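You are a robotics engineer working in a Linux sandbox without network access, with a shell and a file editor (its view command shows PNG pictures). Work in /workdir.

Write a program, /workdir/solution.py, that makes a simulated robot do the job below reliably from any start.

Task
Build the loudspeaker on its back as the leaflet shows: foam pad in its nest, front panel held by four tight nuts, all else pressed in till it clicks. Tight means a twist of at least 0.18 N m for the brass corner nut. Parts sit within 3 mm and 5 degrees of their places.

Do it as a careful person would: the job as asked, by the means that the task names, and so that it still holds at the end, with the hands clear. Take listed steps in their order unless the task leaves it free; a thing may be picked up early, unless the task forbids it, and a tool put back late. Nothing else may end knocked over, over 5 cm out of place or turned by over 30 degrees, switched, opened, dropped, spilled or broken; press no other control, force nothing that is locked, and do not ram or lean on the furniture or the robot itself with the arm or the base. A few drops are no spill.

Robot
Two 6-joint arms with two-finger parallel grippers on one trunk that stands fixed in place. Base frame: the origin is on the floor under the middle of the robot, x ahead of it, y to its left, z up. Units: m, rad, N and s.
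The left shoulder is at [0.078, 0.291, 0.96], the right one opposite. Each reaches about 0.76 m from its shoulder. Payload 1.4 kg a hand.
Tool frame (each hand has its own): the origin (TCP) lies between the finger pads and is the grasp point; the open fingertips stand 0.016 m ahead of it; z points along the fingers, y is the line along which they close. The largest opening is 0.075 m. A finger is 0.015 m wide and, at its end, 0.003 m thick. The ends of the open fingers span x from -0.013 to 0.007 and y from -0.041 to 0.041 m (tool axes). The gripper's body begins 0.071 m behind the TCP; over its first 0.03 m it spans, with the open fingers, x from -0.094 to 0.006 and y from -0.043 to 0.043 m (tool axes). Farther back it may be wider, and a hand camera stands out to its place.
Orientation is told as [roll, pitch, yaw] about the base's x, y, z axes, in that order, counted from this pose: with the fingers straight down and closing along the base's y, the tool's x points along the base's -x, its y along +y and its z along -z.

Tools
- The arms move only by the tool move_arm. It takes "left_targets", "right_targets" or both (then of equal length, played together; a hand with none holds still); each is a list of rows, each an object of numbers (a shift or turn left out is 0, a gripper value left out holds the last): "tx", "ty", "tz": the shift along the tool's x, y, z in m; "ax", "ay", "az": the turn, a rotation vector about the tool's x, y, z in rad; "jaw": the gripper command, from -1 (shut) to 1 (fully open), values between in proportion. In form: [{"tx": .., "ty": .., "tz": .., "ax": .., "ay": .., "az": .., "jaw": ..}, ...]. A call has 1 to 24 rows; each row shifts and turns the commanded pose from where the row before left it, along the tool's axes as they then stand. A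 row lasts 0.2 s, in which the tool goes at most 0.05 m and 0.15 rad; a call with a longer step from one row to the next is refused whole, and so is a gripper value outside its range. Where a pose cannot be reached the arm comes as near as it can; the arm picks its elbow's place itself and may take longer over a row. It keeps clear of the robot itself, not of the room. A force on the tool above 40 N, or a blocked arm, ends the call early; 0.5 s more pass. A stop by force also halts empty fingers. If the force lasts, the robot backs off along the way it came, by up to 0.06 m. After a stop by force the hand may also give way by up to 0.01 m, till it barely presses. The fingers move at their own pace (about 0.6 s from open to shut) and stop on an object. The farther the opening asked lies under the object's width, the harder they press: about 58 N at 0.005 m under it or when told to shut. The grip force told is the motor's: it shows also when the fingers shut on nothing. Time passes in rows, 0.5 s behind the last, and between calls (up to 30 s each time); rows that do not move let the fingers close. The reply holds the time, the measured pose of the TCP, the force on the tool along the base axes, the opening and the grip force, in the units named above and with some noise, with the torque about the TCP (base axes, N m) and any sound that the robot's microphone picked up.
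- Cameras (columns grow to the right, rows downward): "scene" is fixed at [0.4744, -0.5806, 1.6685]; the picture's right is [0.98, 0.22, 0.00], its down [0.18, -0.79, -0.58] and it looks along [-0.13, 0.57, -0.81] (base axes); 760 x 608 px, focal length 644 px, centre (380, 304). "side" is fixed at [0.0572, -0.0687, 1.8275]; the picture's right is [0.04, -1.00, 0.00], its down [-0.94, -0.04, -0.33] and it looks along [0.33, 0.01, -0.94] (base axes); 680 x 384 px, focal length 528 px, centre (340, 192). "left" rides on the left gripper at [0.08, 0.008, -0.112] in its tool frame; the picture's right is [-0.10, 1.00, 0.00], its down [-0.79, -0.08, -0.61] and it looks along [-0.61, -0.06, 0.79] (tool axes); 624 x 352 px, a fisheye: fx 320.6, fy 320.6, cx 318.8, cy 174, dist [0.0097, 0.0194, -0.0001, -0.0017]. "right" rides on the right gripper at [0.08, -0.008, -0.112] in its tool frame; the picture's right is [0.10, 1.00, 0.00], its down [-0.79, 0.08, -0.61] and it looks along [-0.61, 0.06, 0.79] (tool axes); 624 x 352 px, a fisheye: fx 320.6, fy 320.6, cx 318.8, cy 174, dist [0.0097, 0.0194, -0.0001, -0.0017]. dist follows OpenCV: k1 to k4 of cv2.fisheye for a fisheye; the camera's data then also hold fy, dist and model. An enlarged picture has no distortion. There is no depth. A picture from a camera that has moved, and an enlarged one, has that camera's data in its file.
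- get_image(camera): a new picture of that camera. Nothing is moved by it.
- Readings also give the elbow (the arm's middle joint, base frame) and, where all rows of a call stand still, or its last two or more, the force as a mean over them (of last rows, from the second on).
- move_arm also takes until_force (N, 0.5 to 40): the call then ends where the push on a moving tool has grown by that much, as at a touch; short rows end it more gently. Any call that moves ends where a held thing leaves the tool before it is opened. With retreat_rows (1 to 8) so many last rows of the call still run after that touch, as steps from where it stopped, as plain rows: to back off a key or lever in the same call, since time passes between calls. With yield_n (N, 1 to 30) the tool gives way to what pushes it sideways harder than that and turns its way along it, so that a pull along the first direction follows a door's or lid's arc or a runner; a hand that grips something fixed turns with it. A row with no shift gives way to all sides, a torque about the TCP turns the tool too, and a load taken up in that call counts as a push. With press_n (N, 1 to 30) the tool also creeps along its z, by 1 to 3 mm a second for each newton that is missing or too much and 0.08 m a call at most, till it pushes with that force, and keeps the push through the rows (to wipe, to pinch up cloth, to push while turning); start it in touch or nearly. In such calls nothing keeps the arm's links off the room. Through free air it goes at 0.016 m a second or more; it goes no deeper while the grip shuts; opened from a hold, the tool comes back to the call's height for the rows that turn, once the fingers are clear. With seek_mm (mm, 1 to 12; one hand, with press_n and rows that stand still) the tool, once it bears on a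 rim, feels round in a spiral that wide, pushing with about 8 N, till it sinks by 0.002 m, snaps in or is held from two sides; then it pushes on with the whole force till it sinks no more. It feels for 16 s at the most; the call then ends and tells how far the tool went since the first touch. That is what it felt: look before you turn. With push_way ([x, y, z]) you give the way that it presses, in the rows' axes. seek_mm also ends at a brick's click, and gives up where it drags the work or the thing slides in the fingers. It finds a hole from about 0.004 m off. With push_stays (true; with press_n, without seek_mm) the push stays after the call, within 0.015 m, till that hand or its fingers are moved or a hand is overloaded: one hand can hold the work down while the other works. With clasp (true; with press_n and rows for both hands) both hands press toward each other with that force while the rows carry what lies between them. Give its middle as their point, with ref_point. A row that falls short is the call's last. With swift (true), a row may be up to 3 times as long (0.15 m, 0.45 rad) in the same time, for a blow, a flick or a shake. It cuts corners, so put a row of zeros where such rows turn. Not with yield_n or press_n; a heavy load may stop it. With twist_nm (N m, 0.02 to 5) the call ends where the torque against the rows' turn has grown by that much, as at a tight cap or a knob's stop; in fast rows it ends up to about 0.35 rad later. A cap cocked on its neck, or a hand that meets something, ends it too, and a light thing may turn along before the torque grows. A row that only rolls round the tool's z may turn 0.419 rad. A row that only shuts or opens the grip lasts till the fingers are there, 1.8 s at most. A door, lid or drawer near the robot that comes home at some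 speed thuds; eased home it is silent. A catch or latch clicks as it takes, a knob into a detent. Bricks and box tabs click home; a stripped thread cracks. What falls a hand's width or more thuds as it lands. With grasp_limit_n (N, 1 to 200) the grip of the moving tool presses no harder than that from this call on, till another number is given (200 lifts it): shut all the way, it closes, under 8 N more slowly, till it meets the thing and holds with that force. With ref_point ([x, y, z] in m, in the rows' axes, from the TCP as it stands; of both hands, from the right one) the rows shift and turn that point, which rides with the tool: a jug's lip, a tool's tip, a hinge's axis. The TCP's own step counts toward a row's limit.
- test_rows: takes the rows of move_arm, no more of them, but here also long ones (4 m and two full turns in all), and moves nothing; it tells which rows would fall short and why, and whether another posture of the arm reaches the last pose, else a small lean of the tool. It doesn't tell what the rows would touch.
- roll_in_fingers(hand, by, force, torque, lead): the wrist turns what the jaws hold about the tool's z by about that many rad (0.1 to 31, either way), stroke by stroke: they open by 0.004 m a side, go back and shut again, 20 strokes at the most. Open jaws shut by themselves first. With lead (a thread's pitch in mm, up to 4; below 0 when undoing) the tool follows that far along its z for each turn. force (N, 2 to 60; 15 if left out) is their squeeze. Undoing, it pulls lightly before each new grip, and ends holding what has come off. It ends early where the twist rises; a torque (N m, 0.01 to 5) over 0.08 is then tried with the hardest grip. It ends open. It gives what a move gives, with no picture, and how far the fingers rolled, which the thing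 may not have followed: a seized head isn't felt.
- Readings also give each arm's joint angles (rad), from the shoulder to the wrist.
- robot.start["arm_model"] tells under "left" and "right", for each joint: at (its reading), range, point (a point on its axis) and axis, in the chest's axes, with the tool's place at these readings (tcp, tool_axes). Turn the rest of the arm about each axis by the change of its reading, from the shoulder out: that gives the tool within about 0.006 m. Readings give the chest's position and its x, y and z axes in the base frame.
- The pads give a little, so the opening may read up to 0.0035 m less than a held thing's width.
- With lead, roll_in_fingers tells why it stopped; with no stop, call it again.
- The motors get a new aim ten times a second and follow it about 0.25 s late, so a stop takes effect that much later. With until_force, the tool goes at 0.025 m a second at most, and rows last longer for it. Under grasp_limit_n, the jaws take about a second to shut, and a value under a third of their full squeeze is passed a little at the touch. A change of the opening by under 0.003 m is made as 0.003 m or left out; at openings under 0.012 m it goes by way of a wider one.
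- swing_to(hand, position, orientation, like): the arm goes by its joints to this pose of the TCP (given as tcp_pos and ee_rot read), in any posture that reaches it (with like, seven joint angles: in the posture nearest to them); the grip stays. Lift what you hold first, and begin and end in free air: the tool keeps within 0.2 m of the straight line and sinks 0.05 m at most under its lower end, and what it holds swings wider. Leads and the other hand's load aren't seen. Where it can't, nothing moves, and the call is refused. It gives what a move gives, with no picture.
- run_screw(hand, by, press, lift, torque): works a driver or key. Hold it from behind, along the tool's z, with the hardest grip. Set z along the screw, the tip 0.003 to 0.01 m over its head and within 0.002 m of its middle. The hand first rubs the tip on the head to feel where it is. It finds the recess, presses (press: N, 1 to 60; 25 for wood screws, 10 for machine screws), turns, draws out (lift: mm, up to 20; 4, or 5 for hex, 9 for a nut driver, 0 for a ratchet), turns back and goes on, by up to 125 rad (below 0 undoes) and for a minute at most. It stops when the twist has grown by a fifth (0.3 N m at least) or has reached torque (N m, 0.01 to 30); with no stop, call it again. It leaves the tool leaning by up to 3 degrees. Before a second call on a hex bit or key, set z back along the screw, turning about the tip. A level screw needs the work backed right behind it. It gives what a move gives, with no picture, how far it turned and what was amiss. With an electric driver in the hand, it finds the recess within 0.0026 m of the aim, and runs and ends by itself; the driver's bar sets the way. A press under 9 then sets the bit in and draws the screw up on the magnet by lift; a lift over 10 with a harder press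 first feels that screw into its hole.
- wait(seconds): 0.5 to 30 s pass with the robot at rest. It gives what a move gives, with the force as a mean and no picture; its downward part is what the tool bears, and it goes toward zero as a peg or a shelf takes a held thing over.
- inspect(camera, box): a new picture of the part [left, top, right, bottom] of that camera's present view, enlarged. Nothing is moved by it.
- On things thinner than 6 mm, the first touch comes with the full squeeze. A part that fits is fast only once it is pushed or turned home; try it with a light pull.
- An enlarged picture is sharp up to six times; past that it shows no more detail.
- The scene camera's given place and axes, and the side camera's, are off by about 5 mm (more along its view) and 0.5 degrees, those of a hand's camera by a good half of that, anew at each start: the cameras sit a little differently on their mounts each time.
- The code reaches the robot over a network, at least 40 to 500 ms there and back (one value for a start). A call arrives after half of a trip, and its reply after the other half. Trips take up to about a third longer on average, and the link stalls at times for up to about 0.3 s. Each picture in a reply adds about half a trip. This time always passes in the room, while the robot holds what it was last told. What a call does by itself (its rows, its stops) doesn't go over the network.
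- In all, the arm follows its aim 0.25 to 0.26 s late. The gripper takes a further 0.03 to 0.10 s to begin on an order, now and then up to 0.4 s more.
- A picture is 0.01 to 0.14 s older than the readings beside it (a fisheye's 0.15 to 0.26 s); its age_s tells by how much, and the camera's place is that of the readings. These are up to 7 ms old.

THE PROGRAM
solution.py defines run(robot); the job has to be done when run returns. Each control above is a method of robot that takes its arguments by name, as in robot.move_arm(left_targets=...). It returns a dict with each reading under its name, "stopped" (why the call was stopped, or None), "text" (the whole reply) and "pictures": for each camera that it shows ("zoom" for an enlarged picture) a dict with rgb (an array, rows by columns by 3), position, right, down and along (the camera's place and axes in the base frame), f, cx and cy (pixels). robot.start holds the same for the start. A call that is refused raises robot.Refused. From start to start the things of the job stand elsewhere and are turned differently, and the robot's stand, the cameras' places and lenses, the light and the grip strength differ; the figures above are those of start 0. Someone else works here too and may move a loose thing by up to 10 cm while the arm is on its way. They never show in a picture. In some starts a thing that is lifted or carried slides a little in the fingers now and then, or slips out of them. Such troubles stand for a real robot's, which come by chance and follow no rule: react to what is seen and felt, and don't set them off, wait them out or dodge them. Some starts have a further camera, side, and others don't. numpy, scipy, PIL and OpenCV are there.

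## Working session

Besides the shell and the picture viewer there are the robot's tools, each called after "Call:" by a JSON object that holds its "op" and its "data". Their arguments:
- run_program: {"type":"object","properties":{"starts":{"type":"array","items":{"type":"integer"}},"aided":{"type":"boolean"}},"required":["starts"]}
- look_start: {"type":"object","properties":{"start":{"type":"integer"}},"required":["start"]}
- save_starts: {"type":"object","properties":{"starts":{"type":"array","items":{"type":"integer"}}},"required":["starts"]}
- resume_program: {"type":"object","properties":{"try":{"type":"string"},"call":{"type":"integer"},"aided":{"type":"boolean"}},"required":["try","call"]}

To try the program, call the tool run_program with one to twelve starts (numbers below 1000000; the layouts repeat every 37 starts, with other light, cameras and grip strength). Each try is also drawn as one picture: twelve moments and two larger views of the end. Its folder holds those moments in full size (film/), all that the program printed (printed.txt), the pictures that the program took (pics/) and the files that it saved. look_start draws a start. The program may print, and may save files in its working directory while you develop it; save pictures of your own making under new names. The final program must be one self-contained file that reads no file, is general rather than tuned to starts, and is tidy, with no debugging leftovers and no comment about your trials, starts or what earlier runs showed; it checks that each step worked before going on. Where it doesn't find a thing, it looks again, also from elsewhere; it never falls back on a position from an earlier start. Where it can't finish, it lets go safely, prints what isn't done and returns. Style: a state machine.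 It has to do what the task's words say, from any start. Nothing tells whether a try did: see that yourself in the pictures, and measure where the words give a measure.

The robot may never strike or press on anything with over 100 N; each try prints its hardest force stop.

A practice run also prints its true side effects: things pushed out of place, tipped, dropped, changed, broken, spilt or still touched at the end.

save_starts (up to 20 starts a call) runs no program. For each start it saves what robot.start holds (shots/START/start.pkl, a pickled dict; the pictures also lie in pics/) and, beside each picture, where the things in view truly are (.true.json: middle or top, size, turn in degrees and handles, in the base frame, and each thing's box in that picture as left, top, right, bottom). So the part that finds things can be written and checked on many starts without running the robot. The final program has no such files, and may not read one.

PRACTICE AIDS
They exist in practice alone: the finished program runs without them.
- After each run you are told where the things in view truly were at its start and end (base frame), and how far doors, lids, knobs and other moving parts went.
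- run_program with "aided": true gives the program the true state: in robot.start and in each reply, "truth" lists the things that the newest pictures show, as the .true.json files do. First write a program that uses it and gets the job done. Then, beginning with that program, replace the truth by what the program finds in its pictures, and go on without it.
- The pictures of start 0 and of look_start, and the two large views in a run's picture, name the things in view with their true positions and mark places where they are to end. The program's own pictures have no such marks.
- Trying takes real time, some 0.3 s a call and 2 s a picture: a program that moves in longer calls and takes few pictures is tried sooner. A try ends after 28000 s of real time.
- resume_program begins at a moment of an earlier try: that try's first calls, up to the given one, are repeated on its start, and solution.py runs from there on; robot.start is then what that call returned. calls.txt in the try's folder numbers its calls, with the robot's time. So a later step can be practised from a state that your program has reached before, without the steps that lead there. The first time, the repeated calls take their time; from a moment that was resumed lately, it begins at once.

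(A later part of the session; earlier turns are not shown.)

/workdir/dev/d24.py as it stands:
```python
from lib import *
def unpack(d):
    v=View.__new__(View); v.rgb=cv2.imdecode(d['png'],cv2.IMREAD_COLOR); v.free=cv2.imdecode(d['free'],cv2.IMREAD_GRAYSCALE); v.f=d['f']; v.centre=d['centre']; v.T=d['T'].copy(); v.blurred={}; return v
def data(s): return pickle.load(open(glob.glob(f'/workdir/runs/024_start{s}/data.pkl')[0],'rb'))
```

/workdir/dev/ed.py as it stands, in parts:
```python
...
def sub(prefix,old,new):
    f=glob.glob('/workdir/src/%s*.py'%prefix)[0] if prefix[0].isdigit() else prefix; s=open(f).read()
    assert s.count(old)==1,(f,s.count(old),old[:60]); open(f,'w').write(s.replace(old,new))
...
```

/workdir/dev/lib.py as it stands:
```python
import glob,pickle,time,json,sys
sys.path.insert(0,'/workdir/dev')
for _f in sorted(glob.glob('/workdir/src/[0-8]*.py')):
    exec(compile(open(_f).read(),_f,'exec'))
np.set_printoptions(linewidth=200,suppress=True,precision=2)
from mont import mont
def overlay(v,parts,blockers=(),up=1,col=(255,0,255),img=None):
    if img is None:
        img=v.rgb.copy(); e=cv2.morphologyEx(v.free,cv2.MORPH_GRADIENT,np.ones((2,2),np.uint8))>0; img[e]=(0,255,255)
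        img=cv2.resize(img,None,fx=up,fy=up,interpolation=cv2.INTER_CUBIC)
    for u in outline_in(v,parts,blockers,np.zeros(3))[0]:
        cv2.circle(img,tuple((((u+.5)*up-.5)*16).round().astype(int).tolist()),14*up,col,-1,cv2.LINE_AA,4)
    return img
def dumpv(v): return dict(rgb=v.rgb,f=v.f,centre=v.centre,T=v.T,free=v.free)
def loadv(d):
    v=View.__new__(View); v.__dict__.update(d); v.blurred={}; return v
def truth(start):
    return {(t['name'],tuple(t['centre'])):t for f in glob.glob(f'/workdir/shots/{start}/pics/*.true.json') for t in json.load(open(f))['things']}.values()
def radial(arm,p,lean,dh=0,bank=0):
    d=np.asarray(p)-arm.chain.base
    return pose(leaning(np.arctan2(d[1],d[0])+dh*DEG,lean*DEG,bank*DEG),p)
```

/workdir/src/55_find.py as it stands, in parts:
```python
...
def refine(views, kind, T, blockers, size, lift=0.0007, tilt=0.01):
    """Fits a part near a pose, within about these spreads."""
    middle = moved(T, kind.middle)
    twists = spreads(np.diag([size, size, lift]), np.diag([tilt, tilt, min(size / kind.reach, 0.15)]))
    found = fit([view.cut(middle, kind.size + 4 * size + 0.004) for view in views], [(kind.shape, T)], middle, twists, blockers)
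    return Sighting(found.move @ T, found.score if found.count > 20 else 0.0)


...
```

```bash
cd /workdir; cat src/40_arm*; cat dev/harness.py; cat solution.py; cat build.py
```

```text
# ---------------------------------------------------------------- one arm

JOINTS = [0, 1, 3, 4, 5, 6]
SQUARE = np.array([0, 0, np.pi / 2, 0, np.pi / 2, 0])
STIFFNESS = np.array([80.0, 80, 80, 10, 10, 10])
LINK_MASS = np.array([1.3, 0.9, 0.45, 0.4, 0.7])
MAX_OPENING = 0.075
# Calibration: joint zeros, sag, backlash, shift and tilt of the base, shift and tilt of the hand.
CAL_SPREAD = np.r_[[.02, .02, .02, .04, .05, .06], [1e-6, 1e-3, 3e-3, 6e-3, 8e-3, 1e-6], [1e-6] * 3, .012, 1e-6, 1e-6,
                   [7e-4] * 6, [.012] * 3, [.015] * 2, [.004] * 3, [.004] * 2]
CAL_USUAL = np.r_[[0] * 6, [0, 1e-3, 2e-3, 5e-3, 5e-3, 0], [0] * 3, .008, 0, 0,
                  [-2.2e-3, -1.3e-3, -2e-4, -4e-4, -1.5e-3, -1.2e-3], [0] * 10]


class Chain:
    """The kinematics of an arm as its readings tell them."""

    def __init__(self, start, side):
        model = start["arm_model"][side]
        chest = np.array(start["chest position"])
        self.range = np.array(model["range"])[JOINTS]
        self.zero = np.array(model["at"])[JOINTS]
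        self.points = np.array(model["point"])[JOINTS] + chest
        self.axes = unit(np.array(model["axis"])[JOINTS])
        u, _, vt = np.linalg.svd(np.array(model["tool_axes"]).T)
        self.tool = pose(u @ vt, np.array(model["tcp"]) + chest)
        self.tool, self.points, self.axes = self.links(SQUARE)
        self.zero = SQUARE
        self.sense = np.sign((self.axes * [Z, Y, Y, Y, Z, X]).sum(1))
        self.base, self.shoulder, elbow, pitch = self.points[:4]
        wrist = np.r_[self.points[4, :2], self.points[5, 2]]
        self.wrist_in_tool = moved(inv(self.tool), wrist)
        self.lengths = [np.linalg.norm(d) for d in (elbow - self.shoulder, pitch - elbow, wrist - pitch)]
        self.crook = np.arctan2(*(pitch - elbow)[[0, 2]])

    def links(self, q):
        """The tool's pose, and a point on each joint's axis with that axis."""
        R, p, points, axes = np.eye(3), np.zeros(3), np.empty((6, 3)), np.empty((6, 3))
        for i in range(6):
            points[i], axes[i] = R @ self.points[i] + p, R @ self.axes[i]
            R = R @ turn(self.axes[i] * (q[i] - self.zero[i]))
            p = points[i] - R @ self.points[i]
        return pose(R, p) @ self.tool, points, axes

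    def jacobian(self, q):
        T, points, axes = self.links(q)
        return T, np.vstack([np.cross(axes, T[:3, 3] - points).T, axes.T])

    def solve(self, T):
        """Joint angles for many poses at once, and how far they stay inside the arm's limits (rad)."""
        upper, fore, neck = self.lengths
        w = T[..., :3, :3] @ self.wrist_in_tool + T[..., :3, 3] - self.base
        a1 = np.arctan2(w[..., 1], w[..., 0])
        M = turn(np.multiply.outer(-a1, Z)) @ T[..., :3, :3] @ self.tool[:3, :3].T
        pitch = np.arctan2(-M[..., 2, 0], M[..., 0, 0])
        r = np.hypot(w[..., 0], w[..., 1]) - (self.shoulder - self.base)[0] - neck * np.cos(pitch)
        h = w[..., 2] - (self.shoulder - self.base)[2] + neck * np.sin(pitch)
        c = (r * r + h * h - upper ** 2 - fore ** 2) / (2 * upper * fore)
        bend = np.arccos(np.clip(c, -1, 1))
        a2 = np.arctan2(r, h) - np.arctan2(fore * np.sin(bend), upper + fore * np.cos(bend))
        a3 = bend - self.crook
        q = SQUARE + self.sense * np.stack([a1, a2, a3, wrap(pitch - a2 - a3), np.arcsin(np.clip(M[..., 1, 0], -1, 1)),
                                            np.arctan2(-M[..., 1, 2], M[..., 1, 1])], -1)
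        room = np.minimum(q - self.range[:, 0], self.range[:, 1] - q)
        room[..., 2] = np.minimum(room[..., 2], (bend - 0.3) / 4 - np.maximum(c - 1, 0))
        room[..., 4] -= 0.25
        return q, room.min(-1)

    def exact(self, T):
        q = self.solve(T)[0]
        C, J = self.jacobian(q)
        return q + np.linalg.solve(J.T @ J + 1e-6 * np.eye(6), J.T @ gap(C, T))

    def weight(self, q, load):
        """The torque that the arm's own weight and a load (N) put on each joint."""
        T, p, axes = self.links(q)
        middles = np.array([(p[1] + p[2]) / 2, (p[2] + p[3]) / 2, p[4], p[5], moved(T, [-0.044, 0, -0.09]), T[:3, 3]])
        weights = np.r_[9.81 * LINK_MASS, load]
        levers = np.array([weights[max(i - 1, 0):] @ (middles[max(i - 1, 0):] - p[i]) for i in range(6)])
        return levers[:, 0] * axes[:, 1] - levers[:, 1] * axes[:, 0]


class Calibration:
    """Where the hand truly is at given joint readings, learnt from what its camera sees."""

    def __init__(self, chain):
        self.chain, self.values, self.seen = chain, CAL_USUAL.copy(), []
        self.cov, self.load = np.diag(CAL_SPREAD ** 2), 0.0

    def terms(self, q, slack):
        torque = self.chain.weight(q, self.load)
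        return np.hstack([np.eye(6), np.diag(torque), np.diag(np.tanh(torque / 0.03)), np.diag(slack)])

    def ends(self):
        v = self.values
        R = turn(np.r_[v[27:29], 0])
        base = pose(R, v[24:27] + self.chain.shoulder - R @ self.chain.shoulder)
        return base, pose(turn(np.r_[v[32:34], 0]), v[29:32])

    def true(self, q, slack):
        base, hand = self.ends()
        return base @ self.chain.links(q + self.terms(q, slack) @ self.values[:24])[0] @ hand

    def rough_joints(self, T):
        """Joint readings for many true poses, sag and backlash left out, with the room to the limits."""
        base, hand = self.ends()
        q, room = self.chain.solve(inv(base) @ T @ inv(hand))
        q = q - self.values[:6]
        return q, np.minimum(room, np.minimum(q - self.chain.range[:, 0], self.chain.range[:, 1] - q).min(-1))

    def joints(self, T, slack):
        base, hand = self.ends()
        true = q = self.chain.exact(inv(base) @ T @ inv(hand))
        for _ in range(2):
            q = true - self.terms(q, slack) @ self.values[:24]
        return q

    def slopes(self, q, slack):
        T, J = self.chain.jacobian(q + self.values[:6])
        lever = T[:3, 3] - self.chain.shoulder
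        return np.c_[J @ self.terms(q, slack), np.eye(6)[:, :3], np.r_[np.cross(X, lever), X], np.r_[np.cross(Y, lever), Y],
                     np.r_[T[:3, :3], np.zeros((3, 3))], np.r_[np.zeros((3, 2)), T[:3, :2]]]

    def doubt(self, q, slack):
        """Covariance of the hand's true pose."""
        A = self.slopes(q, slack)
        return A @ self.cov @ A.T + np.diag([5e-4] * 3 + [2e-3] * 3) ** 2

    def learn(self, q, slack, T, cov):
        self.seen.append((q, slack, T, np.linalg.inv(cov + np.diag([3e-4] * 3 + [1.2e-3] * 3) ** 2)))
        for rounds in range(4):
            H = np.diag(CAL_SPREAD ** -2.0)
            g = H @ (CAL_USUAL - self.values)
            for q, slack, T, W in self.seen:
                A, e = self.slopes(q, slack), gap(self.true(q, slack), T)
                W = W / (1 + (e @ W @ e / 25 if rounds else 0))
                H, g = H + A.T @ W @ A, g + A.T @ W @ e
            self.cov = np.linalg.inv(H)
            self.values = self.values + self.cov @ g


class Link:
    """Calls the robot's controls and counts the clicks that its microphone picks up."""

    def __init__(self, robot):
        self.robot, self.start, self.clicks, self.arms = robot, robot.start, 0, []

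    def __call__(self, control, **arguments):
        try:
            reply = getattr(self.robot, control)(**arguments)
        except self.robot.Refused as refusal:
            raise Stopped(str(refusal)) from None
        self.clicks += any(line.startswith("heard") and ("snap" in line or "click" in line)
                           for line in reply["text"].splitlines())
        return reply


# A moving joint trails its command by its sag plus or minus its play (rad); both are learnt on the way.
USUAL_SAG = np.array([0, -3.5, -3, 0, 0, 0]) * 1e-3
USUAL_PLAY = np.array([7.5, 25, 14, 16, 12.5, 13]) * 1e-3
WRIST_LAG, BREAKAWAY = np.array([0, 0, 0, 0.45, 0.45, 0.45]), 0.04
LIFT, FINE_JOINTS = 1, [1, 3, 4, 5]
STILL = np.zeros(6)
ZOOMS = {"wide": 210, "normal": 160, "close": 100}


def jaw(opening):
    return float(np.clip(2 * opening / MAX_OPENING - 1, -1, 1))


class Arm:
    """Moves one arm by its joints, allowing for their friction, and takes pictures with its camera."""

    def __init__(self, link, side):
        self.link, self.side, self.sign = link, side, 1 if side == "left" else -1
        link.arms.append(self)
        self.chain = Chain(link.start, side)
        self.calibration = Calibration(self.chain)
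        self.q = None
        self.read(link.start)
        self.aim, self.way, self.adrift = self.q.copy(), STILL, True
        self.sag, self.play_width = USUAL_SAG.copy(), USUAL_PLAY.copy()
        picture = link.start["pictures"][side]
        self.camera = inv(self.reading) @ View(picture).T
        self.lens = picture["f"], picture["cx"], picture["cy"], np.array(picture["rgb"].shape[1::-1])
        self.grip_frame, self.finger_doubt, self.barred = np.eye(4), 6.0, []
        self.held, self.H = None, None

    def read(self, reply):
        side = self.side
        self.reading = pose(Rotation.from_euler("xyz", reply[f"{side}_ee_rot"]).as_matrix() @ FINGERS_DOWN,
                            reply[f"{side}_tcp_pos"])
        before, self.q = self.q, self.chain.exact(self.reading)
        if before is not None:
            pulled = self.aim - self.q - self.lead(STILL)
            self.way = np.where((np.abs(self.q - before) > 0.002) | (np.abs(pulled) > 0.7 * self.play_width),
                                np.sign(pulled), self.way)
        self.force, self.torque = np.array(reply[f"{side}_force"]), np.array(reply[f"{side}_ft_torque"])
        self.opening = reply[f"{side}_gripper_width"]

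    @property
    def T(self):
        """Where the hand truly is."""
        return self.calibration.true(self.q, self.way) @ self.grip_frame

    @property
    def eye(self):
        """The camera's place in the hand's axes."""
        return (inv(self.grip_frame) @ self.camera)[:3, 3]

    def hulls(self):
        """Boxes round the arm's links."""
        joints = np.vstack([self.chain.links(self.q)[1][1:], moved(self.T, [self.eye, -0.04 * (X + Z)])])
        cube = 0.05 * grid((-1, 1), (-1, 1), (-1, 1))
        return [np.vstack([a + cube, b + cube]) for a, b in zip(joints, joints[1:])]

    def joints(self, T, way=STILL):
        return self.calibration.joints(T @ inv(self.grip_frame), way)

    def rates(self, point):
        """How a point of the hand (tool axes) shifts and turns with each joint."""
        T, J = self.chain.jacobian(self.q)
        return np.vstack([J[:3] + np.cross(J[3:].T, T[:3, :3] @ point).T, J[3:]])

    def bearing(self, force, point=np.zeros(3)):
        """How far the commands must lead the joints for the hand to push with this force at this point."""
        return self.rates(point)[:3].T @ force / STIFFNESS

    def lead(self, way):
        return self.sag + way * self.play_width + self.bearing(self.calibration.load * Z)

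    def rows(self, aims, pace):
        """Rows for move_arm along straight lines in joint space, each with the aim that it ends at."""
        rows = []
        for last, aim in zip([self.aim] + aims, aims):
            count, size = 1, np.inf
            while size > pace:
                path = np.linspace(last, aim, count + 1)
                poses = np.array([self.chain.links(q)[0] for q in path])
                steps = inv(poses[:-1]) @ poses[1:]
                shifts, turns = steps[:, :3, 3], rotvec(steps[:, :3, :3])
                size = max(np.linalg.norm(shifts, axis=1).max() / 0.048, np.linalg.norm(turns, axis=1).max() / 0.145,
                           np.abs(aim - last).max() / count / 0.17)
                count = max(count + 1, int(count * size / pace))
            rows += [(q, dict(zip(("tx", "ty", "tz", "ax", "ay", "az"), values)))
                     for q, values in zip(path[1:], np.c_[shifts, turns].tolist())]
        return rows

    def send(self, rows, **options):
        """Plays the rows. A stop sets the commands of both arms back to where they are."""
        for first in range(0, len(rows), 24):
            batch = rows[first:first + 24]
            reply = self.link("move_arm", **{f"{self.side}_targets": [row for _, row in batch]}, **options)
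            self.aim = batch[-1][0]
            self.read(reply)
            if reply["stopped"] or "out of reach" in reply["text"]:
                for arm in self.link.arms:
                    arm.read(reply)
                    arm.aim, arm.adrift = arm.q + arm.lead(STILL), True
                raise Stopped(reply["stopped"]) if reply["stopped"] else OutOfReach("a pose is out of the arm's reach")

    def play(self, aims, rest=0, pace=1.0, opening=None, **options):
        """Commands the joints through the aims, then rests; the fingers set out for the opening at once."""
        rows = self.rows(list(aims) + [aims[-1]] * rest, pace)
        if opening is not None:
            rows[0][1]["jaw"] = jaw(opening)
        self.send(rows, **options)

    def anchor(self):
        """Sets the command anew after a stop, in free air."""
        T = self.chain.links(self.aim)[0]
        angles = Rotation.from_matrix(T[:3, :3] @ FINGERS_DOWN).as_euler("xyz")
        self.read(self.link("swing_to", hand=self.side, position=T[:3, 3].tolist(), orientation=angles.tolist(),
                            like=np.insert(self.aim, 2, 0).tolist()))
        self.adrift = False

    def follow(self, path, rest=2, pace=1.0, free=True, **options):
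        """Takes the joints along a path, each command leading its joint by what friction holds back."""
        aims, way, run = [], STILL, STILL
        for last, q in zip([self.q] + list(path), path):
            step = q - last
            now = np.where(np.abs(step) > 0.0008, np.sign(step), way)
            run, way = np.abs(step) + run * (now == way), now
            if not aims:
                aims.append(last + self.lead(0.8 * way))
            aims.append(q + self.lead(way))
        self.play(aims, rest, pace, **options)
        if free and rest >= 2 and not self.adrift:
            miss = np.where(run > 0.012, np.clip(path[-1] - self.q, -0.015, 0.015), 0)
            self.sag = self.sag + 0.25 * miss + 0.05 * (USUAL_SAG - self.sag)
            self.play_width = np.clip(self.play_width + 0.12 * way * miss, 0.5 * USUAL_PLAY, 2 * USUAL_PLAY)

    def arrive(self, T):
        """Takes the hand slowly down to T, and makes sure that nothing has held it up."""
        self.glide(T, pace=0.3)
        miss = gap(self.T, T)
        if np.linalg.norm(miss[:3]) > 0.009 or np.linalg.norm(miss[3:]) > 0.07:
            raise OutOfReach("something is in the hand's way")

    def glide(self, T, **options):
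        """Takes the hand to T on a straight line."""
        far = gap(self.T, T)
        count = int(max(np.linalg.norm(far[:3]) / 0.016, np.linalg.norm(far[3:]) / 0.08)) + 1
        way = np.sign(self.joints(T) - self.q)
        self.follow([self.joints(P, way) for P in blend(self.T, T, np.arange(1, count + 1) / count)], **options)

    def sweep(self, poses, push=0.0):
< truncated lines 310-389 >
...ints(T) + self.bearing(force * way)
        self.play([aim + self.lead(np.sign(aim - self.q))], rest=1, pace=0.2)
        give = way @ self.rates(np.zeros(3))[:3] @ self.bearing(way)
        return np.clip(force + 0.7 * (T - self.T)[:3, 3] @ way / give, 0, 18)

    def push(self, point, force):
        """Pushes straight down at a point of the hand."""
        ahead = self.bearing(-Z * force, point)
        aim = self.q + ahead + self.lead(np.sign(ahead) * (np.abs(ahead) > 0.004))
        self.play([(self.aim + aim) / 2, aim], rest=1)

    def relax(self):
        self.play([self.q + self.lead(STILL)], rest=1, pace=0.3)

    def set_opening(self, opening, **options):
        self.play([self.aim], opening=opening, **options)

    def look(self, zoom="normal", at=None):
        """A picture from the hand's camera, centred on a point if one is given."""
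        f, cx, cy, size = self.lens
        hand, middle = self.calibration.true(self.q, self.way), np.array([cx, cy])
        if at is not None:
            c = moved(inv(hand @ self.camera), at)
            middle = middle + f * unit(c[:2]) * np.arctan2(np.linalg.norm(c[:2]), c[2])
        half = np.array([ZOOMS[zoom], 60])
        middle = np.clip(middle, half, size - half)
        box = np.r_[middle - half, middle + half].round().astype(int).tolist()
        view = View(self.link("inspect", camera=self.side, box=box)["pictures"]["zoom"])
        view.in_hand = inv(self.reading) @ view.T
        view.T = hand @ view.in_hand
        view.cover([moved(self.T, hull) for hull in hand_hulls(self.opening, self.finger_doubt)])
        return view

    def learn_from(self, view, landmarks):
        """Corrects the calibration, and the view's pose, by things whose places are known."""
        hand = self.calibration.true(self.q, self.way)
        twists = np.linalg.cholesky(self.calibration.doubt(self.q, self.way))
        found = fit_hard([view], landmarks, hand[:3, 3], twists)
        view.blurred.clear()
        if found.score < 0.6 or found.count < 50:
            return False
        self.calibration.learn(self.q, self.way, inv(found.move) @ hand, np.linalg.inv(found.information + np.eye(6)))
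        view.T = inv(found.move) @ view.T
        return True

    def find_fingers(self, views):
        """Learns where the fingers are from views that show them open."""
        views = [copy(view) for view in views]
        for view in views:
            view.T, view.free, view.blurred = view.in_hand, np.ones_like(view.free), {}
        found = fit_hard(views, [(finger_shape(), np.eye(4))], np.zeros(3), spreads(np.eye(3) * 0.004, np.eye(3) * 0.003))
        if found.score > 0.5:
            self.grip_frame, self.finger_doubt = found.move, 1.5
        return found.score > 0.5
"""dev wrapper: logs, overlays, checkpoints."""
import lib, traceback, os, io, resource
from lib import *
G=type('G',(),{})(); G.calls=0; G.time=0; G.truth=[]; G.n=0; G.b=None; G.f=None; G.notes=[]; G.cab=None; G.depth=0; G.all={}
def log(*a):
    if G.f is None: G.f=open('log.txt','a')
    print(*a,file=G.f,flush=True)
def mm(v): return '['+' '.join('%.1f'%(x*1000) for x in v)+']'
def hl(T):
    h=np.degrees(np.arctan2(-T[0,1],T[1,1])); f=spin(-h*DEG)[:3,:3]@T[:3,2]; return '%.0f/%.0f/%.0f'%(h,np.degrees(np.arctan2(f[0],-f[2])),np.degrees(np.arcsin(T[2,1])))
def wrapm(cls,name):
    def deco(fn):
        old=getattr(cls,name); setattr(cls,name,lambda *a,**k: fn(old,*a,**k))
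    return deco
def save(view,parts,tag,blockers=()):
    G.n+=1; cv2.imwrite('my%03d_%s.jpg'%(G.n,tag),overlay(view,parts,blockers)[...,::-1],[cv2.IMWRITE_JPEG_QUALITY,80])
    pickle.dump(dict(png=cv2.imencode('.jpg',view.rgb,[cv2.IMWRITE_JPEG_QUALITY,97])[1],free=cv2.imencode('.png',view.free)[1],f=view.f,centre=view.centre,T=view.T,things=[(t.kind.name,t.T,t.seated) for t in G.b.scene.things],board=G.b.scene.board,index=G.b.scene.things.index(G.b.thing) if G.b.thing in G.b.scene.things else -1,truth=G.truth),open('v%03d.pkl'%G.n,'wb'))
    return '#%d'%G.n
LONG={'foam':'pad','crossover':'crossover board'}
def true_of(thing):
    """truth of the thing, relative to the estimate (both relative to the cabinet)"""
    S=G.b.scene; c=[t for t in G.truth if t['name'].endswith(LONG.get(thing.kind.name,thing.kind.name))]
    if not c or G.cab is None: return ''
    off=S.board[:3,3]-np.r_[G.cab0[:2],.7705]
    t=min(c,key=lambda t:np.linalg.norm(t['centre']+off-thing.middle))
    return 'err %s y%.0f t%s'%(mm(t['centre']+off-thing.middle),t['yaw'],t['tilt'])+(' at %s'%mm(np.array(t['centre'])-np.r_[G.cab['centre'][:2],.7705]) if G.state in('CHECK','STANCE','TIGHTEN','PRESS') else '')
@wrapm(Link,'__call__')
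def _(old,self,control,**k):
    r=old(self,control,**k); G.calls+=1; G.time=r.get('time',G.time)
    if r.get('pictures') and 'truth' in r:
        G.all.update({(t['name'],tuple(np.round(np.array(t['centre'])*100))):t for t in r['truth']})
        G.truth=r['truth']; G.cab=([t for t in G.truth if 'cabinet' in t['name']] or [G.cab])[0]
    extra=[l for l in r['text'].split('\n') if not l.startswith(('left','right','chest','time'))] if control in('move_arm','swing_to','wait') else []
    if extra: log('      !',G.calls,' | '.join(extra)[:260])
    return r
@wrapm(Arm,'look')
def _(old,self,*a,**k):
    G.view=old(self,*a,**k); return G.view
@wrapm(Arm,'learn_from')
def _(old,self,view,marks):
    T=view.T; ok=old(self,view,marks); log('   cal',self.side,ok,mm(gap(T,view.T))); return ok
@wrapm(Arm,'find_fingers')
def _(old,self,views):
    ok=old(self,views); log('   fingers',self.side,ok,mm(gap(np.eye(4),self.grip_frame))); return ok
@wrapm(Arm,'trim')
def _(old,self,point,goal,*a,**k):
    c=G.calls; e=moved(self.T,point)-goal; old(self,point,goal,*a,**k); log('   trim',hl(self.T),mm(e),'->',mm(moved(self.T,point)-goal),G.calls-c,'calls')
def rel(arm,point): return mm(moved(arm.T,point)-G.seat[:3,3])
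@wrapm(Arm,'lower')
def _(old,self,point,depth): old(self,point,depth); log('   lower',rel(self,point))
@wrapm(Arm,'rub')
def _(old,self,point,move,angle,force,drag):
    p=moved(self.T,point); old(self,point,move,angle,force,drag); log('   rub',mm(p+move-G.seat[:3,3]),'d%.1f'%drag,'->',rel(self,point),'Fz',self.force[2])
@wrapm(Arm,'push')
def _(old,self,point,force): old(self,point,force); log('   push',force,rel(self,point),self.force)
@wrapm(Arm,'set_opening')
def _(old,self,o,**k): old(self,o,**k); log('   jaw %.0f -> %.1f'%(o*1000,self.opening*1000))
@wrapm(Arm,'play')
def _(old,self,*a,**k):
    try: old(self,*a,**k)
    finally:
        if 'swift' in k or k.get('pace')==.6: log('   %s'%('turn %.2f'%k['twist_nm'] if 'twist_nm' in k else 'back' if 'swift' in k else 'tighten'),hl(self.T),rel(self,np.array([0,0,.011])),'w %.1f'%(self.opening*1000),'F',self.force,'Mz %+.3f'%self.torque[2],'lag',mm(self.aim-self.q))
def wrapf(name):
    def deco(fn):
        old=getattr(lib,name); setattr(lib,name,lambda *a,**k: fn(old,*a,**k))
    return deco
@wrapf('fit')
def _(old,*a,**k): G.fit=old(*a,**k); return G.fit
@wrapf('find_board')
def _(old,*a): r=old(*a); log('   board %.2f'%r[0],None if r[1] is None else (r[1][:3,3]*1000,np.degrees(yaw_of(r[1])))); return r
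@wrapf('search')
def _(old,views,scene,kind,*a):
    r=old(views,scene,kind,*a); log('   search',kind.name,len(views),*['%.2f%s'%(s,mm(moved(inv(scene.board)@T,kind.middle))) for T,s in r[:6]]); return r
@wrapf('likeness')
def _(old,*a): G.colour=old(*a); return G.colour
@wrapf('silver_end')
def _(old,*a): r=old(*a); log('   silver %.2f'%r); return r
@wrapf('track')
def _(old,view,thing,blockers,*a):
    r=old(view,thing,blockers,*a); G.track=r; return r
@wrapf('refine')
def _(old,*a,**k): G.refine=old(*a,**k); return G.refine
def packv(v): return dict(jpg=cv2.imencode('.jpg',v.rgb,[cv2.IMWRITE_JPEG_QUALITY,96,cv2.IMWRITE_JPEG_SAMPLING_FACTOR,cv2.IMWRITE_JPEG_SAMPLING_FACTOR_444])[1],free=cv2.imencode('.png',v.free)[1],f=v.f,centre=v.centre,T=v.T)
@wrapm(Bench,'take_stock')
def _(old,self,views,wanted):
    pickle.dump(dict(views=[packv(v) for v in views],wanted=wanted,board=self.scene.board,things=[(t.kind.name,t.T,t.seated) for t in self.scene.things],truth=list(G.all.values()),cab0=G.cab0),open('stock%04d.pkl'%G.calls,'wb'))
    c=time.process_time(); old(self,views,wanted); log('   stock cpu %.0f'%(time.process_time()-c))
@wrapm(Bench,'note')
def _(old,self,thing,found,view):
    T=thing.T@shift(thing.kind.middle); ok=old(self,thing,found,view); d=gap(T,thing.T@shift(thing.kind.middle))
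    log('   see',thing.kind.name,self.arm.side[0],hl(self.arm.T),'%.2f'%found.score,'moved',mm(d[:3]),'%.1fdeg'%np.degrees(np.linalg.norm(d[3:])),'tilt %.0f'%np.degrees(tilt_of(thing.T)),true_of(thing),save(view,[(thing.kind.shape,found.T)],thing.kind.name,self.scene.parts(thing))); return ok
@wrapm(Bench,'sight_held')
def _(old,self,arm):
    H=arm.H@shift(arm.held.kind.middle); old(self,arm)
    if not arm.held.kind.soft: log('   held %.2f'%G.track.score,mm(gap(H,arm.H@shift(arm.held.kind.middle))),'w %.1f'%(arm.opening*1000),true_of(arm.held),save(G.view,[arm.held.part],'held'))
@wrapm(Bench,'sight_cabinet')
def _(old,self,arm,point,view=None):
    T0=self.scene.cabinet.T; parts=[t.part for t in self.scene.assembly]
    try: T=old(self,arm,point,view)
    except Trouble: log('   cabinet FAILED %.2f'%G.fit.score,save(G.view,parts,'cabfail')); raise
    m=T@inv(T0); log('   cabinet %.2f/%d'%(G.fit.score,G.fit.count),mm(moved(m,point)-point),mm(rotvec(m[:3,:3])),'total',mm(gap(self.scene.board,T)[[0,1,5]]),'true',mm(np.r_[np.array(G.cab['centre'][:2])-G.cab0[:2],G.cab['yaw']*DEG]) if G.cab else '',save(G.view,[(s,m@P) for s,P in parts],'cab',self.scene.parts(*self.scene.assembly))); return T
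@wrapm(Bench,'sight_stud')
def _(old,self,arm,seat):
    r=old(self,arm,seat); log('   stud %.2f/%d'%(G.fit.score,G.fit.count),mm((r-seat)[:3,3])); return r
@wrapm(Bench,'sight_landing')
def _(old,self,arm,place):
    off,seen=old(self,arm,place); log('   landed %.2f'%G.refine.score,'off [%.2f %.2f %.1f]'%tuple(off*1000),'tilt %.1f'%np.degrees(tilt_of(G.refine.T)),'Fz',arm.force[2],save(G.view,[(arm.held.kind.shape,G.refine.T)],'landed')); return off,seen
@wrapm(Arm,'touch_down')
def _(old,self,q,point):
    old(self,q,point); log('   peck',hl(self.T),rel(self,point),'lag',mm(self.aim-self.q))
@wrapm(Builder,'sight_seat')
def _(old,self,arm): G.seat=old(self,arm); return G.seat
@wrapm(Builder,'sight_nut')
def _(old,self,arm):
    seat,h=old(self,arm); G.seat=shift(seat)
    log('   nut %.2f height %.1f'%(G.refine.score,-99 if h is None else h*1000),true_of(self.thing),save(G.view,[(self.thing.kind.shape,G.refine.T)],'nut')); return seat,h
@wrapm(Builder,'stance')
def _(old,self):
    s=old(self); k=self.step.stroke; log('   stroke',k.arm.side,np.degrees(k[2:7]).round(),'drift',mm(k.drift[0]),mm(k.drift[1])); return s
@wrapm(Arm,'haul')
def _(old,self,T,way,force):
    f=old(self,T,way,force); log('   haul %.1f'%force,mm(gap(self.T,T)),'F',self.force); return f
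@wrapm(Builder,'work_in')
def _(old,self,seat,height):
    old(self,seat,height); log('   in',rel(self.move.arm,self.move.arm.H[:3,3]))
@wrapm(Builder,'plan')
def _(old,self):
    s=old(self); m=self.move
    if s is State.PICK: log('   plan',self.thing.kind.name,m.arm.side,'%.1f'%m.cost,'final' if self.final else 'relay to '+mm((inv(self.scene.board)@m.place.T)[:3,3]),hl(m.pick.T),hl(m.place.T),'G',mm(m.G[:3,3]),'open',mm([m.pick.opening,m.place.opening]))
    else: log('   plan failed',self.trouble); G.notes.append(self.step.name+':noway')
    return s
class Out(pickle.Pickler):
    def persistent_id(s,o):
        if o is G.b.bench.link: return 'link'
        if o is G.b.bench.fixed: return 'fixed'
        if o is G.b.bench.kinds: return 'kinds'
        if isinstance(o,Kind): return o.name
def checkpoint(state):
    if not os.path.exists('fixed.pkl'): pickle.dump(G.b.bench.fixed,open('fixed.pkl','wb'))
    t,G.b.trouble=G.b.trouble,G.b.trouble if isinstance(G.b.trouble,Trouble) else None
    open('index.txt','a').write('%.3f %s/ck%04d.pkl\n'%(G.time,os.getcwd(),G.calls))
    Out(open('ck%04d.pkl'%G.calls,'wb')).dump(dict(b=G.b,state=state.name,calls=G.calls,time=G.time,clicks=G.b.bench.link.clicks,cab0=G.cab0,cab=G.cab,n=G.n)); G.b.trouble=t
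def restore(path,robot):
    link=Link(robot) if robot else None; kinds=make_kinds(); u=pickle.Unpickler(open(path,'rb'))
    known=dict(kinds,link=link,kinds=kinds,fixed=pickle.load(open(os.path.dirname(path)+'/fixed.pkl','rb'))); u.persistent_load=known.get
    d=u.load(); G.b=d['b']; G.calls=d['calls']; G.time=d['time']; G.cab0=d['cab0']; G.cab=d['cab']; G.n=d['n']; G.seat=G.b.seat if G.b.steps and G.b.scene else np.eye(4); G.colour=[0]
    if link: link.clicks=d['clicks']; link.arms=G.b.bench.arms
    return State[d['state']]
@wrapm(Builder,'enter')
def _(old,self,state):
    if G.stop(self,state): G.stop=lambda *a:False; state=State.FINISH
    G.state=state.name
    if state not in(State.CHOOSE,): log('%s %s c%d t%.0f u%.0f r%.0f'%(state.name,self.step.name if self.steps else '',G.calls,G.time,time.process_time(),time.time()-G.t0))
    checkpoint(state)
    if state is State.SEARCH: G.notes.append(self.step.name+':search')
    try: return old(self,state)
    except Exception as e:
        log('   TROUBLE',repr(e) if isinstance(e,Trouble) else ' / '.join('%s:%d'%(f.name,f.lineno) for f in traceback.extract_tb(e.__traceback__) if 'harness' not in f.filename)+' '+repr(e)); G.notes.append('%s:%s:%s'%(self.step.name if self.steps else '',state.name,type(e).__name__))
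        if not isinstance(e,Trouble) or len(G.notes)>G.limit: G.stop=lambda *a:True
        raise
lib.print=log
def main(robot,skip=(),stop=lambda b,s:False,resume=None,limit=6):
    G.stop=stop; G.limit=limit; G.t0=time.time()
    if robot.start['time']>0:
        path=min(((abs(float(l.split()[0])-robot.start['time']),-i,l.split()[1]) for f in glob.glob('/workdir/runs/%s*/index.txt'%resume) for i,l in enumerate(open(f))))[2]
        state=restore(path,robot); log('RESUMED',path)
    else:
        G.b=Builder(robot); state=State.SURVEY; G.cab=([t for t in robot.start.get('truth',[]) if 'cabinet' in t['name']] or [None])[0]; G.cab0=G.cab and G.cab['centre']; G.colour=[0]
    G.skip=skip
    if skip:
        @wrapm(Builder,'choose')
        def _(old,self):
            while self.steps and (self.step.name in skip or 13-len(self.steps) in skip): self.steps.pop(0)
            return old(self)
    G.b.run(state)
    print('left:',[s.name for s in G.b.steps],'t %.0f cpu %.0f mem %.0f'%(G.time,time.process_time(),resource.getrusage(0).ru_maxrss/1024),*G.notes[:12])
import sys; sys.path.insert(0,'/workdir/dev')
import harness
def run(robot): harness.main(robot,skip=('crossover','capacitor','foam',4,6,'tube','tweeter'),limit=4,stop=lambda b,s:harness.G.time>1500)
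import glob
text = "".join(open(f).read() for f in sorted(glob.glob("/workdir/src/*.py")))
open("/workdir/solution.py", "w").write(text)
print(len(text.splitlines()), "lines")
```

```bash
cd /workdir; sed -n 305,392p src/40_arm*; cat dev/fk.py dev/fs.py dev/fs.sh dev/sc dev/lib.py dev/ed.py; cat dev/t4.py
```

```text
        count = int(max(np.linalg.norm(far[:3]) / 0.016, np.linalg.norm(far[3:]) / 0.08)) + 1
        way = np.sign(self.joints(T) - self.q)
        self.follow([self.joints(P, way) for P in blend(self.T, T, np.arange(1, count + 1) / count)], **options)

    def sweep(self, poses, push=0.0):
        """Aims that take the hand briskly through the poses, pushing down with so many newtons."""
        path = np.array([self.joints(T) for T in poses])
        speeds = np.gradient(path, axis=0)
        ways = np.tanh(speeds / np.abs(speeds).max() / 0.015)
        speeds[[0, -1]] *= [[0.5], [0]]
        return [q + self.lead(way) + WRIST_LAG * speed + self.bearing(-Z * push) for q, way, speed in zip(path, ways, speeds)]

    def lifted(self, q, height):
        """The joints with the hand higher: straight up as far as the arm reaches, then by the shoulder alone."""
        T, heights = self.chain.links(q)[0], np.linspace(height, 0, 9)
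        straight = heights[np.argmax(np.r_[self.chain.solve(shift(np.outer(heights[:-1], Z)) @ T)[1] > 0.02, True])]
        q = self.chain.exact(shift(0, 0, straight) @ T) if straight else q.copy()
        q[LIFT] += (height - straight) / self.chain.jacobian(q)[1][2, LIFT]
        return q

    def rise(self, height):
        self.follow([self.lifted(self.q, height * part) for part in (0.25, 0.5, 0.75, 1)], pace=0.5)
        if self.adrift:
            self.anchor()

    def fine_step(self, point, move, angle):
        """The turns of the shoulder's lift and the wrist that shift a point of the hand and turn it about the upright."""
        rates, step = self.rates(point), np.zeros(6)
        if angle is None:
            step[FINE_JOINTS[:3]] = np.linalg.solve(rates[:3, FINE_JOINTS[:3]], move)
        else:
            step[FINE_JOINTS] = np.linalg.solve(rates[[0, 1, 2, 5]][:, FINE_JOINTS], np.r_[move, angle])
        return step, np.abs(step) * (np.linalg.norm(rates[:3], axis=0) + 0.1 * np.abs(rates[5]))

    def trim(self, point, goal, within, R=None, above=(0, 0), tries=6):
        """Brings a point of the hand (tool axes) to the goal and, if R is given, the hand to that heading.

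        The point may stay within the heights `above` the goal, on the arc along which the shoulder will lower it.
        """
        extra, last = STILL, STILL
        for _ in range(tries):
            angle = None if R is None else rotvec(R @ self.T[:3, :3].T)[2]
            step, effect = self.fine_step(point, goal - moved(self.T, point), angle)
            rate = self.rates(point)[2, LIFT]
            height = -step[LIFT] * rate
            level = above[0] - 2 * within < height < above[1] + 2 * within
            step[LIFT], effect[LIFT] = 0 if level else (np.mean(above) - height) / rate, 0 if level else np.inf
            if np.linalg.norm(effect) < within:
                return
            step *= effect > 0.5 * within
            extra = np.where(step * last > 0, extra + 0.7 * step, 0)
            aim = self.q + step + extra + self.lead(np.sign(step))
            self.play([(aim + self.q + self.lead(np.sign(step) * 0.5)) / 2, aim], rest=2)
            last = step

    def touch_down(self, q, point):
        """Lifts the hand, and lowers it till it bears lightly on what a point of it meets at about the joint angles q.

        The wrist takes a run-up, always from the same side, so that it stops at the same distance from its command.
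        """
        lift, wrist = np.eye(6)[LIFT], np.eye(6)[3] + np.eye(6)[4]
        down = lift / abs(self.rates(point)[2, LIFT])
        high, ready = q - 0.011 * down + self.lead(-lift), q + self.lead(lift + wrist)
        firm = ready + lift * (q + BREAKAWAY - ready)
        self.play([high] * 2 + [high - wrist * (0.025 + self.play_width)] * 2 + [high] + [high + wrist * self.play_width] * 3
                  + [ready - 0.008 * down, ready, firm], rest=2)

    def lower(self, point, depth):
        """Lowers the hand by the shoulder alone, which leaves the wrist at rest."""
        step = np.zeros(6)
        step[LIFT] = -depth / self.rates(point)[2, LIFT]
        self.follow([self.q + step], pace=0.1, free=False)

    def rub(self, point, move, angle, force, drag):
        """Slides a point of the hand sideways against a drag (N), while it bears down with a light force."""
        step = self.fine_step(point, move, angle)[0]
        step[LIFT] = 0
        way = np.sign(step)
        way[LIFT] = -np.sign(self.rates(point)[2, LIFT])
        base, pull = self.q + self.lead(way) + self.bearing(-Z * force, point), self.bearing(drag * unit(move), point)
        self.play([base + pull / 2 - 0.3 * np.sign(step) * self.play_width, base + pull + step / 2, base + pull + step], rest=1)

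    def haul(self, T, way, force):
        """Moves toward T against a friction of about this force along `way`; returns a better guess of that friction."""
        aim = self.joints(T) + self.bearing(force * way)
        self.play([aim + self.lead(np.sign(aim - self.q))], rest=1, pace=0.2)
        give = way @ self.rates(np.zeros(3))[:3] @ self.bearing(way)
        return np.clip(force + 0.7 * (T - self.T)[:3, 3] @ way / give, 0, 18)
"""offline stock test on dumps: fk.py RUN_START..."""
from lib import *
import lib
K=make_kinds(); LONG={'foam':'pad','crossover':'crossover board'}
def unpack(d):
    v=View.__new__(View); v.rgb=cv2.imdecode(d['jpg'],cv2.IMREAD_COLOR); v.free=cv2.imdecode(d['free'],cv2.IMREAD_GRAYSCALE); v.f=d['f']; v.centre=d['centre']; v.T=d['T'].copy(); v.blurred={}; return v
def load(r,i=0):
    D=pickle.load(open(sorted(glob.glob('/workdir/runs/%s/stock*.pkl'%r))[i],'rb')); S=Scene(K,D['board']); V=[unpack(d) for d in D['views']]
    off=D['board'][:3,3]-np.r_[D['cab0'][:2],.7705]
    return D,S,V,{n:[np.array(t['centre'])+off for t in D['truth'] if t['name'].endswith(LONG.get(n,n))] for n in K}
COUNT=dict(woofer=1,ring=1,foam=1,crossover=1,tweeter=1,tube=2,capacitor=1,nut=4)
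if __name__=='__main__':
  for r in sys.argv[1:]:
    D,S,V,TR=load(r); out=[]; t0=time.time()
    for n,c in COUNT.items():
        k=K[n]; F=search(V,S,k,c,S.things); e=[min([np.linalg.norm(moved(f.T,k.middle)-p) for p in TR[n]]+[1])*1000 for f in F]
        out.append(n[:3]+' '+','.join('%.2f%s'%(f.score,'' if x<7 else '(%.0f!)'%x) for f,x in list(zip(F,e))[:c])+' MISS'*(len(F)<c)+('/%.2f'%F[c].score if len(F)>c else ''))
        S.things+=[Thing(k,f.T) for f in F[:c]]
    print(r[-7:],*out,'%.0fs'%(time.time()-t0),flush=True)
from d24 import *
K=make_kinds()
COUNT=dict(woofer=1,ring=1,foam=1,crossover=1,tweeter=1,tube=2,capacitor=1,nut=4)
mode=sys.argv[1]; ims=[];lab=[]
for s in map(int,sys.argv[2:]):
    D=data(s); W=D['W']; S=Scene(K,W); S.things=[Thing(K['cabinet'],W),Thing(K['panel'],W@shift(0,.178,.014))]; V=[]
    for cam in('scene','side'):
        if cam=='side' and 'd' not in mode or cam=='scene' and 'c' not in mode: continue
        T=[unpack(d) for d in D['views'] if d['tag']==cam+'tile']
        if not T: continue
        f=fit(T,S.parts(),W[:3,3],spreads(np.eye(3)*.01,np.eye(3)*.01))
        if f.score>.5:
            for v in T: v.T=inv(f.move)@v.T; v.blurred={}
            V+=T
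    if 'h' in mode: V+=[unpack(d) for d in D['views'] if d['tag']=='cal' and d['ok']]
    t0=time.time(); out=[]
    def pic(k,T,tag):
        p=moved(T,k.middle); bl=[t.part for t in S.things]
        for v in (best_views(V,p*[1,1,0]+[0,0,.77],bl,2)*2)[:2]:
            u=v.cut(p,k.size+.02); ims.append(cv2.resize(overlay(u,[(k.shape,T)],bl),(150,150))); lab.append('%d %s %s'%(s,k.name[:4],tag))
    for n,c in COUNT.items():
        k=K[n]; F=search(V,S,k,c,S.things); TT=[T for m,T in D['things'] if m==n]; tr=[moved(T,k.middle) for T in TT]
        e=[min(np.linalg.norm(moved(f.T,k.middle)-p) for p in tr)*1000 for f in F]
        out.append(n[:4]+' '+','.join('%.2f%s'%(f.score,'' if x<6 else '(%.0f!)'%x) for f,x in list(zip(F,e))[:c])+'/'+('%.2f'%F[c].score if len(F)>c else '-'))
        for f,x in list(zip(F,e))[:c]:
            if x>15 and f.score>.45: pic(k,f.T,'false')
        for T,p in zip(TT,tr):
            if not any(np.linalg.norm(moved(f.T,k.middle)-p)<.015 for f in F): pic(k,T,'miss')
        S.things+=[Thing(k,f.T) for f in F[:c]]
    print(s,len(V),*out,'%.0fs'%(time.time()-t0),sep=' | ',flush=True)
if ims: mont(ims,12,out='/workdir/view/fs%s.png'%sys.argv[2],labels=lab)
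export OMP_NUM_THREADS=1 OPENBLAS_NUM_THREADS=1; rm -f ../view/fs*.png; (python3 fs.py $1 0 1 2 3 4 5 > /tmp/a.txt 2>&1 & python3 fs.py $1 6 7 8 9 10 11 > /tmp/b.txt 2>&1; wait); cat /tmp/a.txt /tmp/b.txt
python3 -c "
import cv2,glob,numpy as np
cv2.imwrite('../view/a.jpg',np.vstack([cv2.imread(f) for f in sorted(glob.glob('../view/fs*.png'))]))"
#!/usr/bin/env python3
"""compact nut log: sc RUN_START [from call] [to call]"""
import sys,re
lo=int(sys.argv[2]) if len(sys.argv)>2 else 0; hi=int(sys.argv[3]) if len(sys.argv)>3 else 10**9
on=False; out=''
for l in open('/workdir/runs/%s/log.txt'%sys.argv[1]):
    l=l.strip(); w=l.split()
    m=re.match(r'^([A-Z_]+) (\w*) ?c(\d+) t(\d+)',l)
    if m:
        on=lo<=int(m[3])<=hi
        if on: out+='\n'+'%s c%s '%(m[1],m[3])
        continue
    if not on or not w: continue
    f=lambda s:'('+','.join('%.0f'%float(x) for x in s.split()).replace('-0','0')+')'
    b=re.findall(r'\[([^\]]*)\]',l)
    if w[0]=='cabinet' and b: out+='cab%s%s '%(w[1][1:4],f(b[0]+' '+b[1].split()[2]))
    elif w[0]=='stroke': out+='%s%s '%(w[1][0],f(b[0]))
    elif w[0]=='nut' and 'height' in l: out+='h%s '%w[3]
    elif w[0]=='back': out+='b%sw%.0f '%(f(b[0]),float(w[w.index('w')+1]))
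    elif w[0]=='turn': out+='t%s%s '%(f(b[0]),w[w.index('Mz')+1][:5].replace('0.','.'))
    elif w[0]=='tighten': out+='T%s '%w[w.index('Mz')+1][:5]
    elif w[0]=='landed': out+='L%s(%s) '%(w[1][1:],b[0])
    elif w[0]=='peck': out+='p%s(%s) '%(w[1],b[0]) if 'L' not in out.split('\n')[-1] else ''
    elif w[0]=='TROUBLE': out+='!!'+l[8:70]+' '
    elif w[0]=='plan': out+=' '.join(w[1:8])+' '
    elif w[0]=='!' and 'torque grew' in l: out+='TQ '
    elif w[0] in('held','stud','see'): out+='%s%s '%(w[0],[x for x in w if re.match(r'^[01]\.\d\d',x)][0][1:4])
    elif w[0]=='search': out+=l[:110]+' '
print(out)
import glob,pickle,time,json,sys
sys.path.insert(0,'/workdir/dev')
for _f in sorted(glob.glob('/workdir/src/[0-8]*.py')):
    exec(compile(open(_f).read(),_f,'exec'))
np.set_printoptions(linewidth=200,suppress=True,precision=2)
from mont import mont
def overlay(v,parts,blockers=(),up=1,col=(255,0,255),img=None):
    if img is None:
        img=v.rgb.copy(); e=cv2.morphologyEx(v.free,cv2.MORPH_GRADIENT,np.ones((2,2),np.uint8))>0; img[e]=(0,255,255)
        img=cv2.resize(img,None,fx=up,fy=up,interpolation=cv2.INTER_CUBIC)
    for u in outline_in(v,parts,blockers,np.zeros(3))[0]:
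        cv2.circle(img,tuple((((u+.5)*up-.5)*16).round().astype(int).tolist()),14*up,col,-1,cv2.LINE_AA,4)
    return img
def dumpv(v): return dict(rgb=v.rgb,f=v.f,centre=v.centre,T=v.T,free=v.free)
def loadv(d):
    v=View.__new__(View); v.__dict__.update(d); v.blurred={}; return v
def truth(start):
    return {(t['name'],tuple(t['centre'])):t for f in glob.glob(f'/workdir/shots/{start}/pics/*.true.json') for t in json.load(open(f))['things']}.values()
def radial(arm,p,lean,dh=0,bank=0):
    d=np.asarray(p)-arm.chain.base
    return pose(leaning(np.arctan2(d[1],d[0])+dh*DEG,lean*DEG,bank*DEG),p)
import glob
def sub(prefix,old,new):
    f=glob.glob('/workdir/src/%s*.py'%prefix)[0] if prefix[0].isdigit() else prefix; s=open(f).read()
    assert s.count(old)==1,(f,s.count(old),old[:60]); open(f,'w').write(s.replace(old,new))
def between(prefix,a,b,new):
    f=glob.glob('/workdir/src/%s*.py'%prefix)[0] if prefix[0].isdigit() else prefix; s=open(f).read()
    assert s.count(a)==1,(f,s.count(a),a); i=s.index(a); j=s.index(b,i+1) if b else len(s); open(f,'w').write(s[:i]+new+s[j:])
from lib import *
NAMES={'pad':'foam','board':'crossover'}
def hl(T):
    h=np.degrees(np.arctan2(-T[0,1],T[1,1])); f=spin(-h*DEG)[:3,:3]@T[:3,2]; return '%.0f/%.0f/%.0f'%(h,np.degrees(np.arctan2(f[0],-f[2])),np.degrees(np.arcsin(T[2,1])))
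K=make_kinds()
class Fake:
    def __init__(s,st): s.start=st; s.arms=[]
def setup(s):
    st=pickle.load(open(f'/workdir/shots/{s}/start.pkl','rb')); arms=[Arm(Fake(st),x) for x in('left','right')]; tr=list(truth(s))
    c=[t for t in tr if 'cabinet' in t['name']][0]['centre']; W=shift(c[0],c[1],.7705); S=Scene(K,W)
    for t in tr:
        n=t['name'].split()[-1]; n=NAMES.get(n,n)
        if n in K and n not in('cabinet','panel') and 'work' not in t['name']:
            k=K[n]; T=shift(t['centre'])@spin((t['yaw']+90)*DEG)@pose(turn(Y*t['tilt']*DEG))@shift(-k.middle)
            if t['tilt']>45: T=shift(t['centre'])@spin((t['yaw'])*DEG)@pose(turn(Y*t['tilt']*DEG))@shift(-k.middle)
            S.things.append(Thing(k,T))
    return arms,S,W
if __name__=='__main__':
  for s in map(int,sys.argv[1:]):
    arms,S,W=setup(s)
    out=[]; t0=time.time()
    for n,seat in LEAFLET:
        mv=X*((S.board[:3,3] if n=='woofer' else berth(S,arms))-S.cabinet.T[:3,3])
        if np.linalg.norm(mv)>.03 and in_the_way(S,mv): out.append('B:'+in_the_way(S,mv)[0].kind.name[:3])
        elif n!='ring' and np.linalg.norm(mv)>.03:
            try: a,st,g=plan_slide(S,arms,mv); out.append('SLIDE %.0f %s %s %.0f'%(mv[0]*1000,a.side[0],hl(st.T),g*1000)); S.move_assembly(shift(mv)@S.cabinet.T)
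            except Trouble: out.append('!!slide')
        seat=S.cabinet.T@shift(np.array(seat)*MM); L=S.loose(n)
        if not L: out.append(n[:3]+' none'); continue
        t=L[0]; txt=''
        try:
            viewpoint(S,arms,t.middle)
            for i in range(5):
                m,fin=plan_move(S,arms,t,seat); txt+=m.arm.side[0]+'%.0f'%m.cost; t.T=m.place.T@inv(m.G)
                if fin: break
        except Trouble as e: txt+='!!'+str(e)[:8]
        t.T=seat; t.seated=True
        try:
            if n=='nut': txt+=' '+hl(m.place.T); k=plan_stroke(S,arms,t,seat); txt+='[%s %.0f/%.0f %.0f]'%(k.arm.side[0],k.lean/DEG,k.bank/DEG,(k.first-k.last)/DEG)
            else: plan_press(S,arms,t)
        except Trouble as e: txt+='!P'
        out.append(n[:2]+' '+txt)
    print(s,np.round(W[:2,3],2),*out,'%.0fs'%(time.time()-t0),flush=True)
```

```bash
cd /workdir/dev; export OMP_NUM_THREADS=1 OPENBLAS_NUM_THREADS=1
python3 - <<'E'
from ed import *
sub('55','''    return Sighting(found.move @ T, found.score if found.count > 20 else 0.0)''','''    return Sighting(found.move @ T, min(found.score, 1.6 * found.weakest) if found.count > 20 else 0.0)''')
E
(python3 fk.py 039_start10 039_start11 039_start13 > /tmp/a.txt 2>&1 & python3 fs.py ch 0 2 5 12 14 > /tmp/b.txt 2>&1; wait); cat /tmp/a.txt /tmp/b.txt
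```

```text
start10 woo 0.67 rin 0.73 foa 0.78/0.57 cro 0.50 twe 0.56 tub 0.52,0.48 cap 0.67/0.38 nut 0.74,0.73,0.71,0.66 37s
start11 woo 0.78 rin 0.70 foa 0.79/0.58 cro 0.45/0.24 twe 0.74/0.38 tub 0.69,0.63 cap 0.70/0.22 nut 0.76,0.76,0.73,0.70 40s
start13 woo 0.68 rin 0.72 foa 0.48/0.30 cro 0.48/0.25 twe 0.55 tub 0.72,0.70/0.29 cap 0.75/0.39 nut 0.79,0.76,0.72,0.71/0.42 39s
0 | 16 | woof 0.69/- | ring 0.69/- | foam 0.70/0.47 | cros 0.55/0.25 | twee 0.52/- | tube 0.63,0.61/0.35 | capa 0.71/0.22 | nut 0.67,0.67,0.66,0.60/0.42 | 34s
2 | 15 | woof 0.69/- | ring 0.76/- | foam 0.77/0.51 | cros 0.61/0.26 | twee 0.72/0.38 | tube 0.68,0.66/0.47 | capa 0.67/0.40 | nut 0.74,0.73,0.72,0.63/- | 29s
5 | 20 | woof 0.75/- | ring 0.71/- | foam 0.77/0.59 | cros 0.52/0.31 | twee 0.64/- | tube 0.69,0.55/0.20 | capa 0.68/0.22 | nut 0.74,0.71,0.68,0.42(79!)/0.41 | 30s
Traceback (most recent call last):
  File "/workdir/dev/fs.py", line 6, in <module>
    D=data(s); W=D['W']; S=Scene(K,W); S.things=[Thing(K['cabinet'],W),Thing(K['panel'],W@shift(0,.178,.014))]; V=[]
  File "/workdir/dev/d24.py", line 4, in data
    def data(s): return pickle.load(open(glob.glob(f'/workdir/runs/024_start{s}/data.pkl')[0],'rb'))
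                                         ~~~~~~~~~~~~~~~~~~~~~~~~~~~~~~~~~~~~~~~~~~~~~~~~~^^^
IndexError: list index out of range
```

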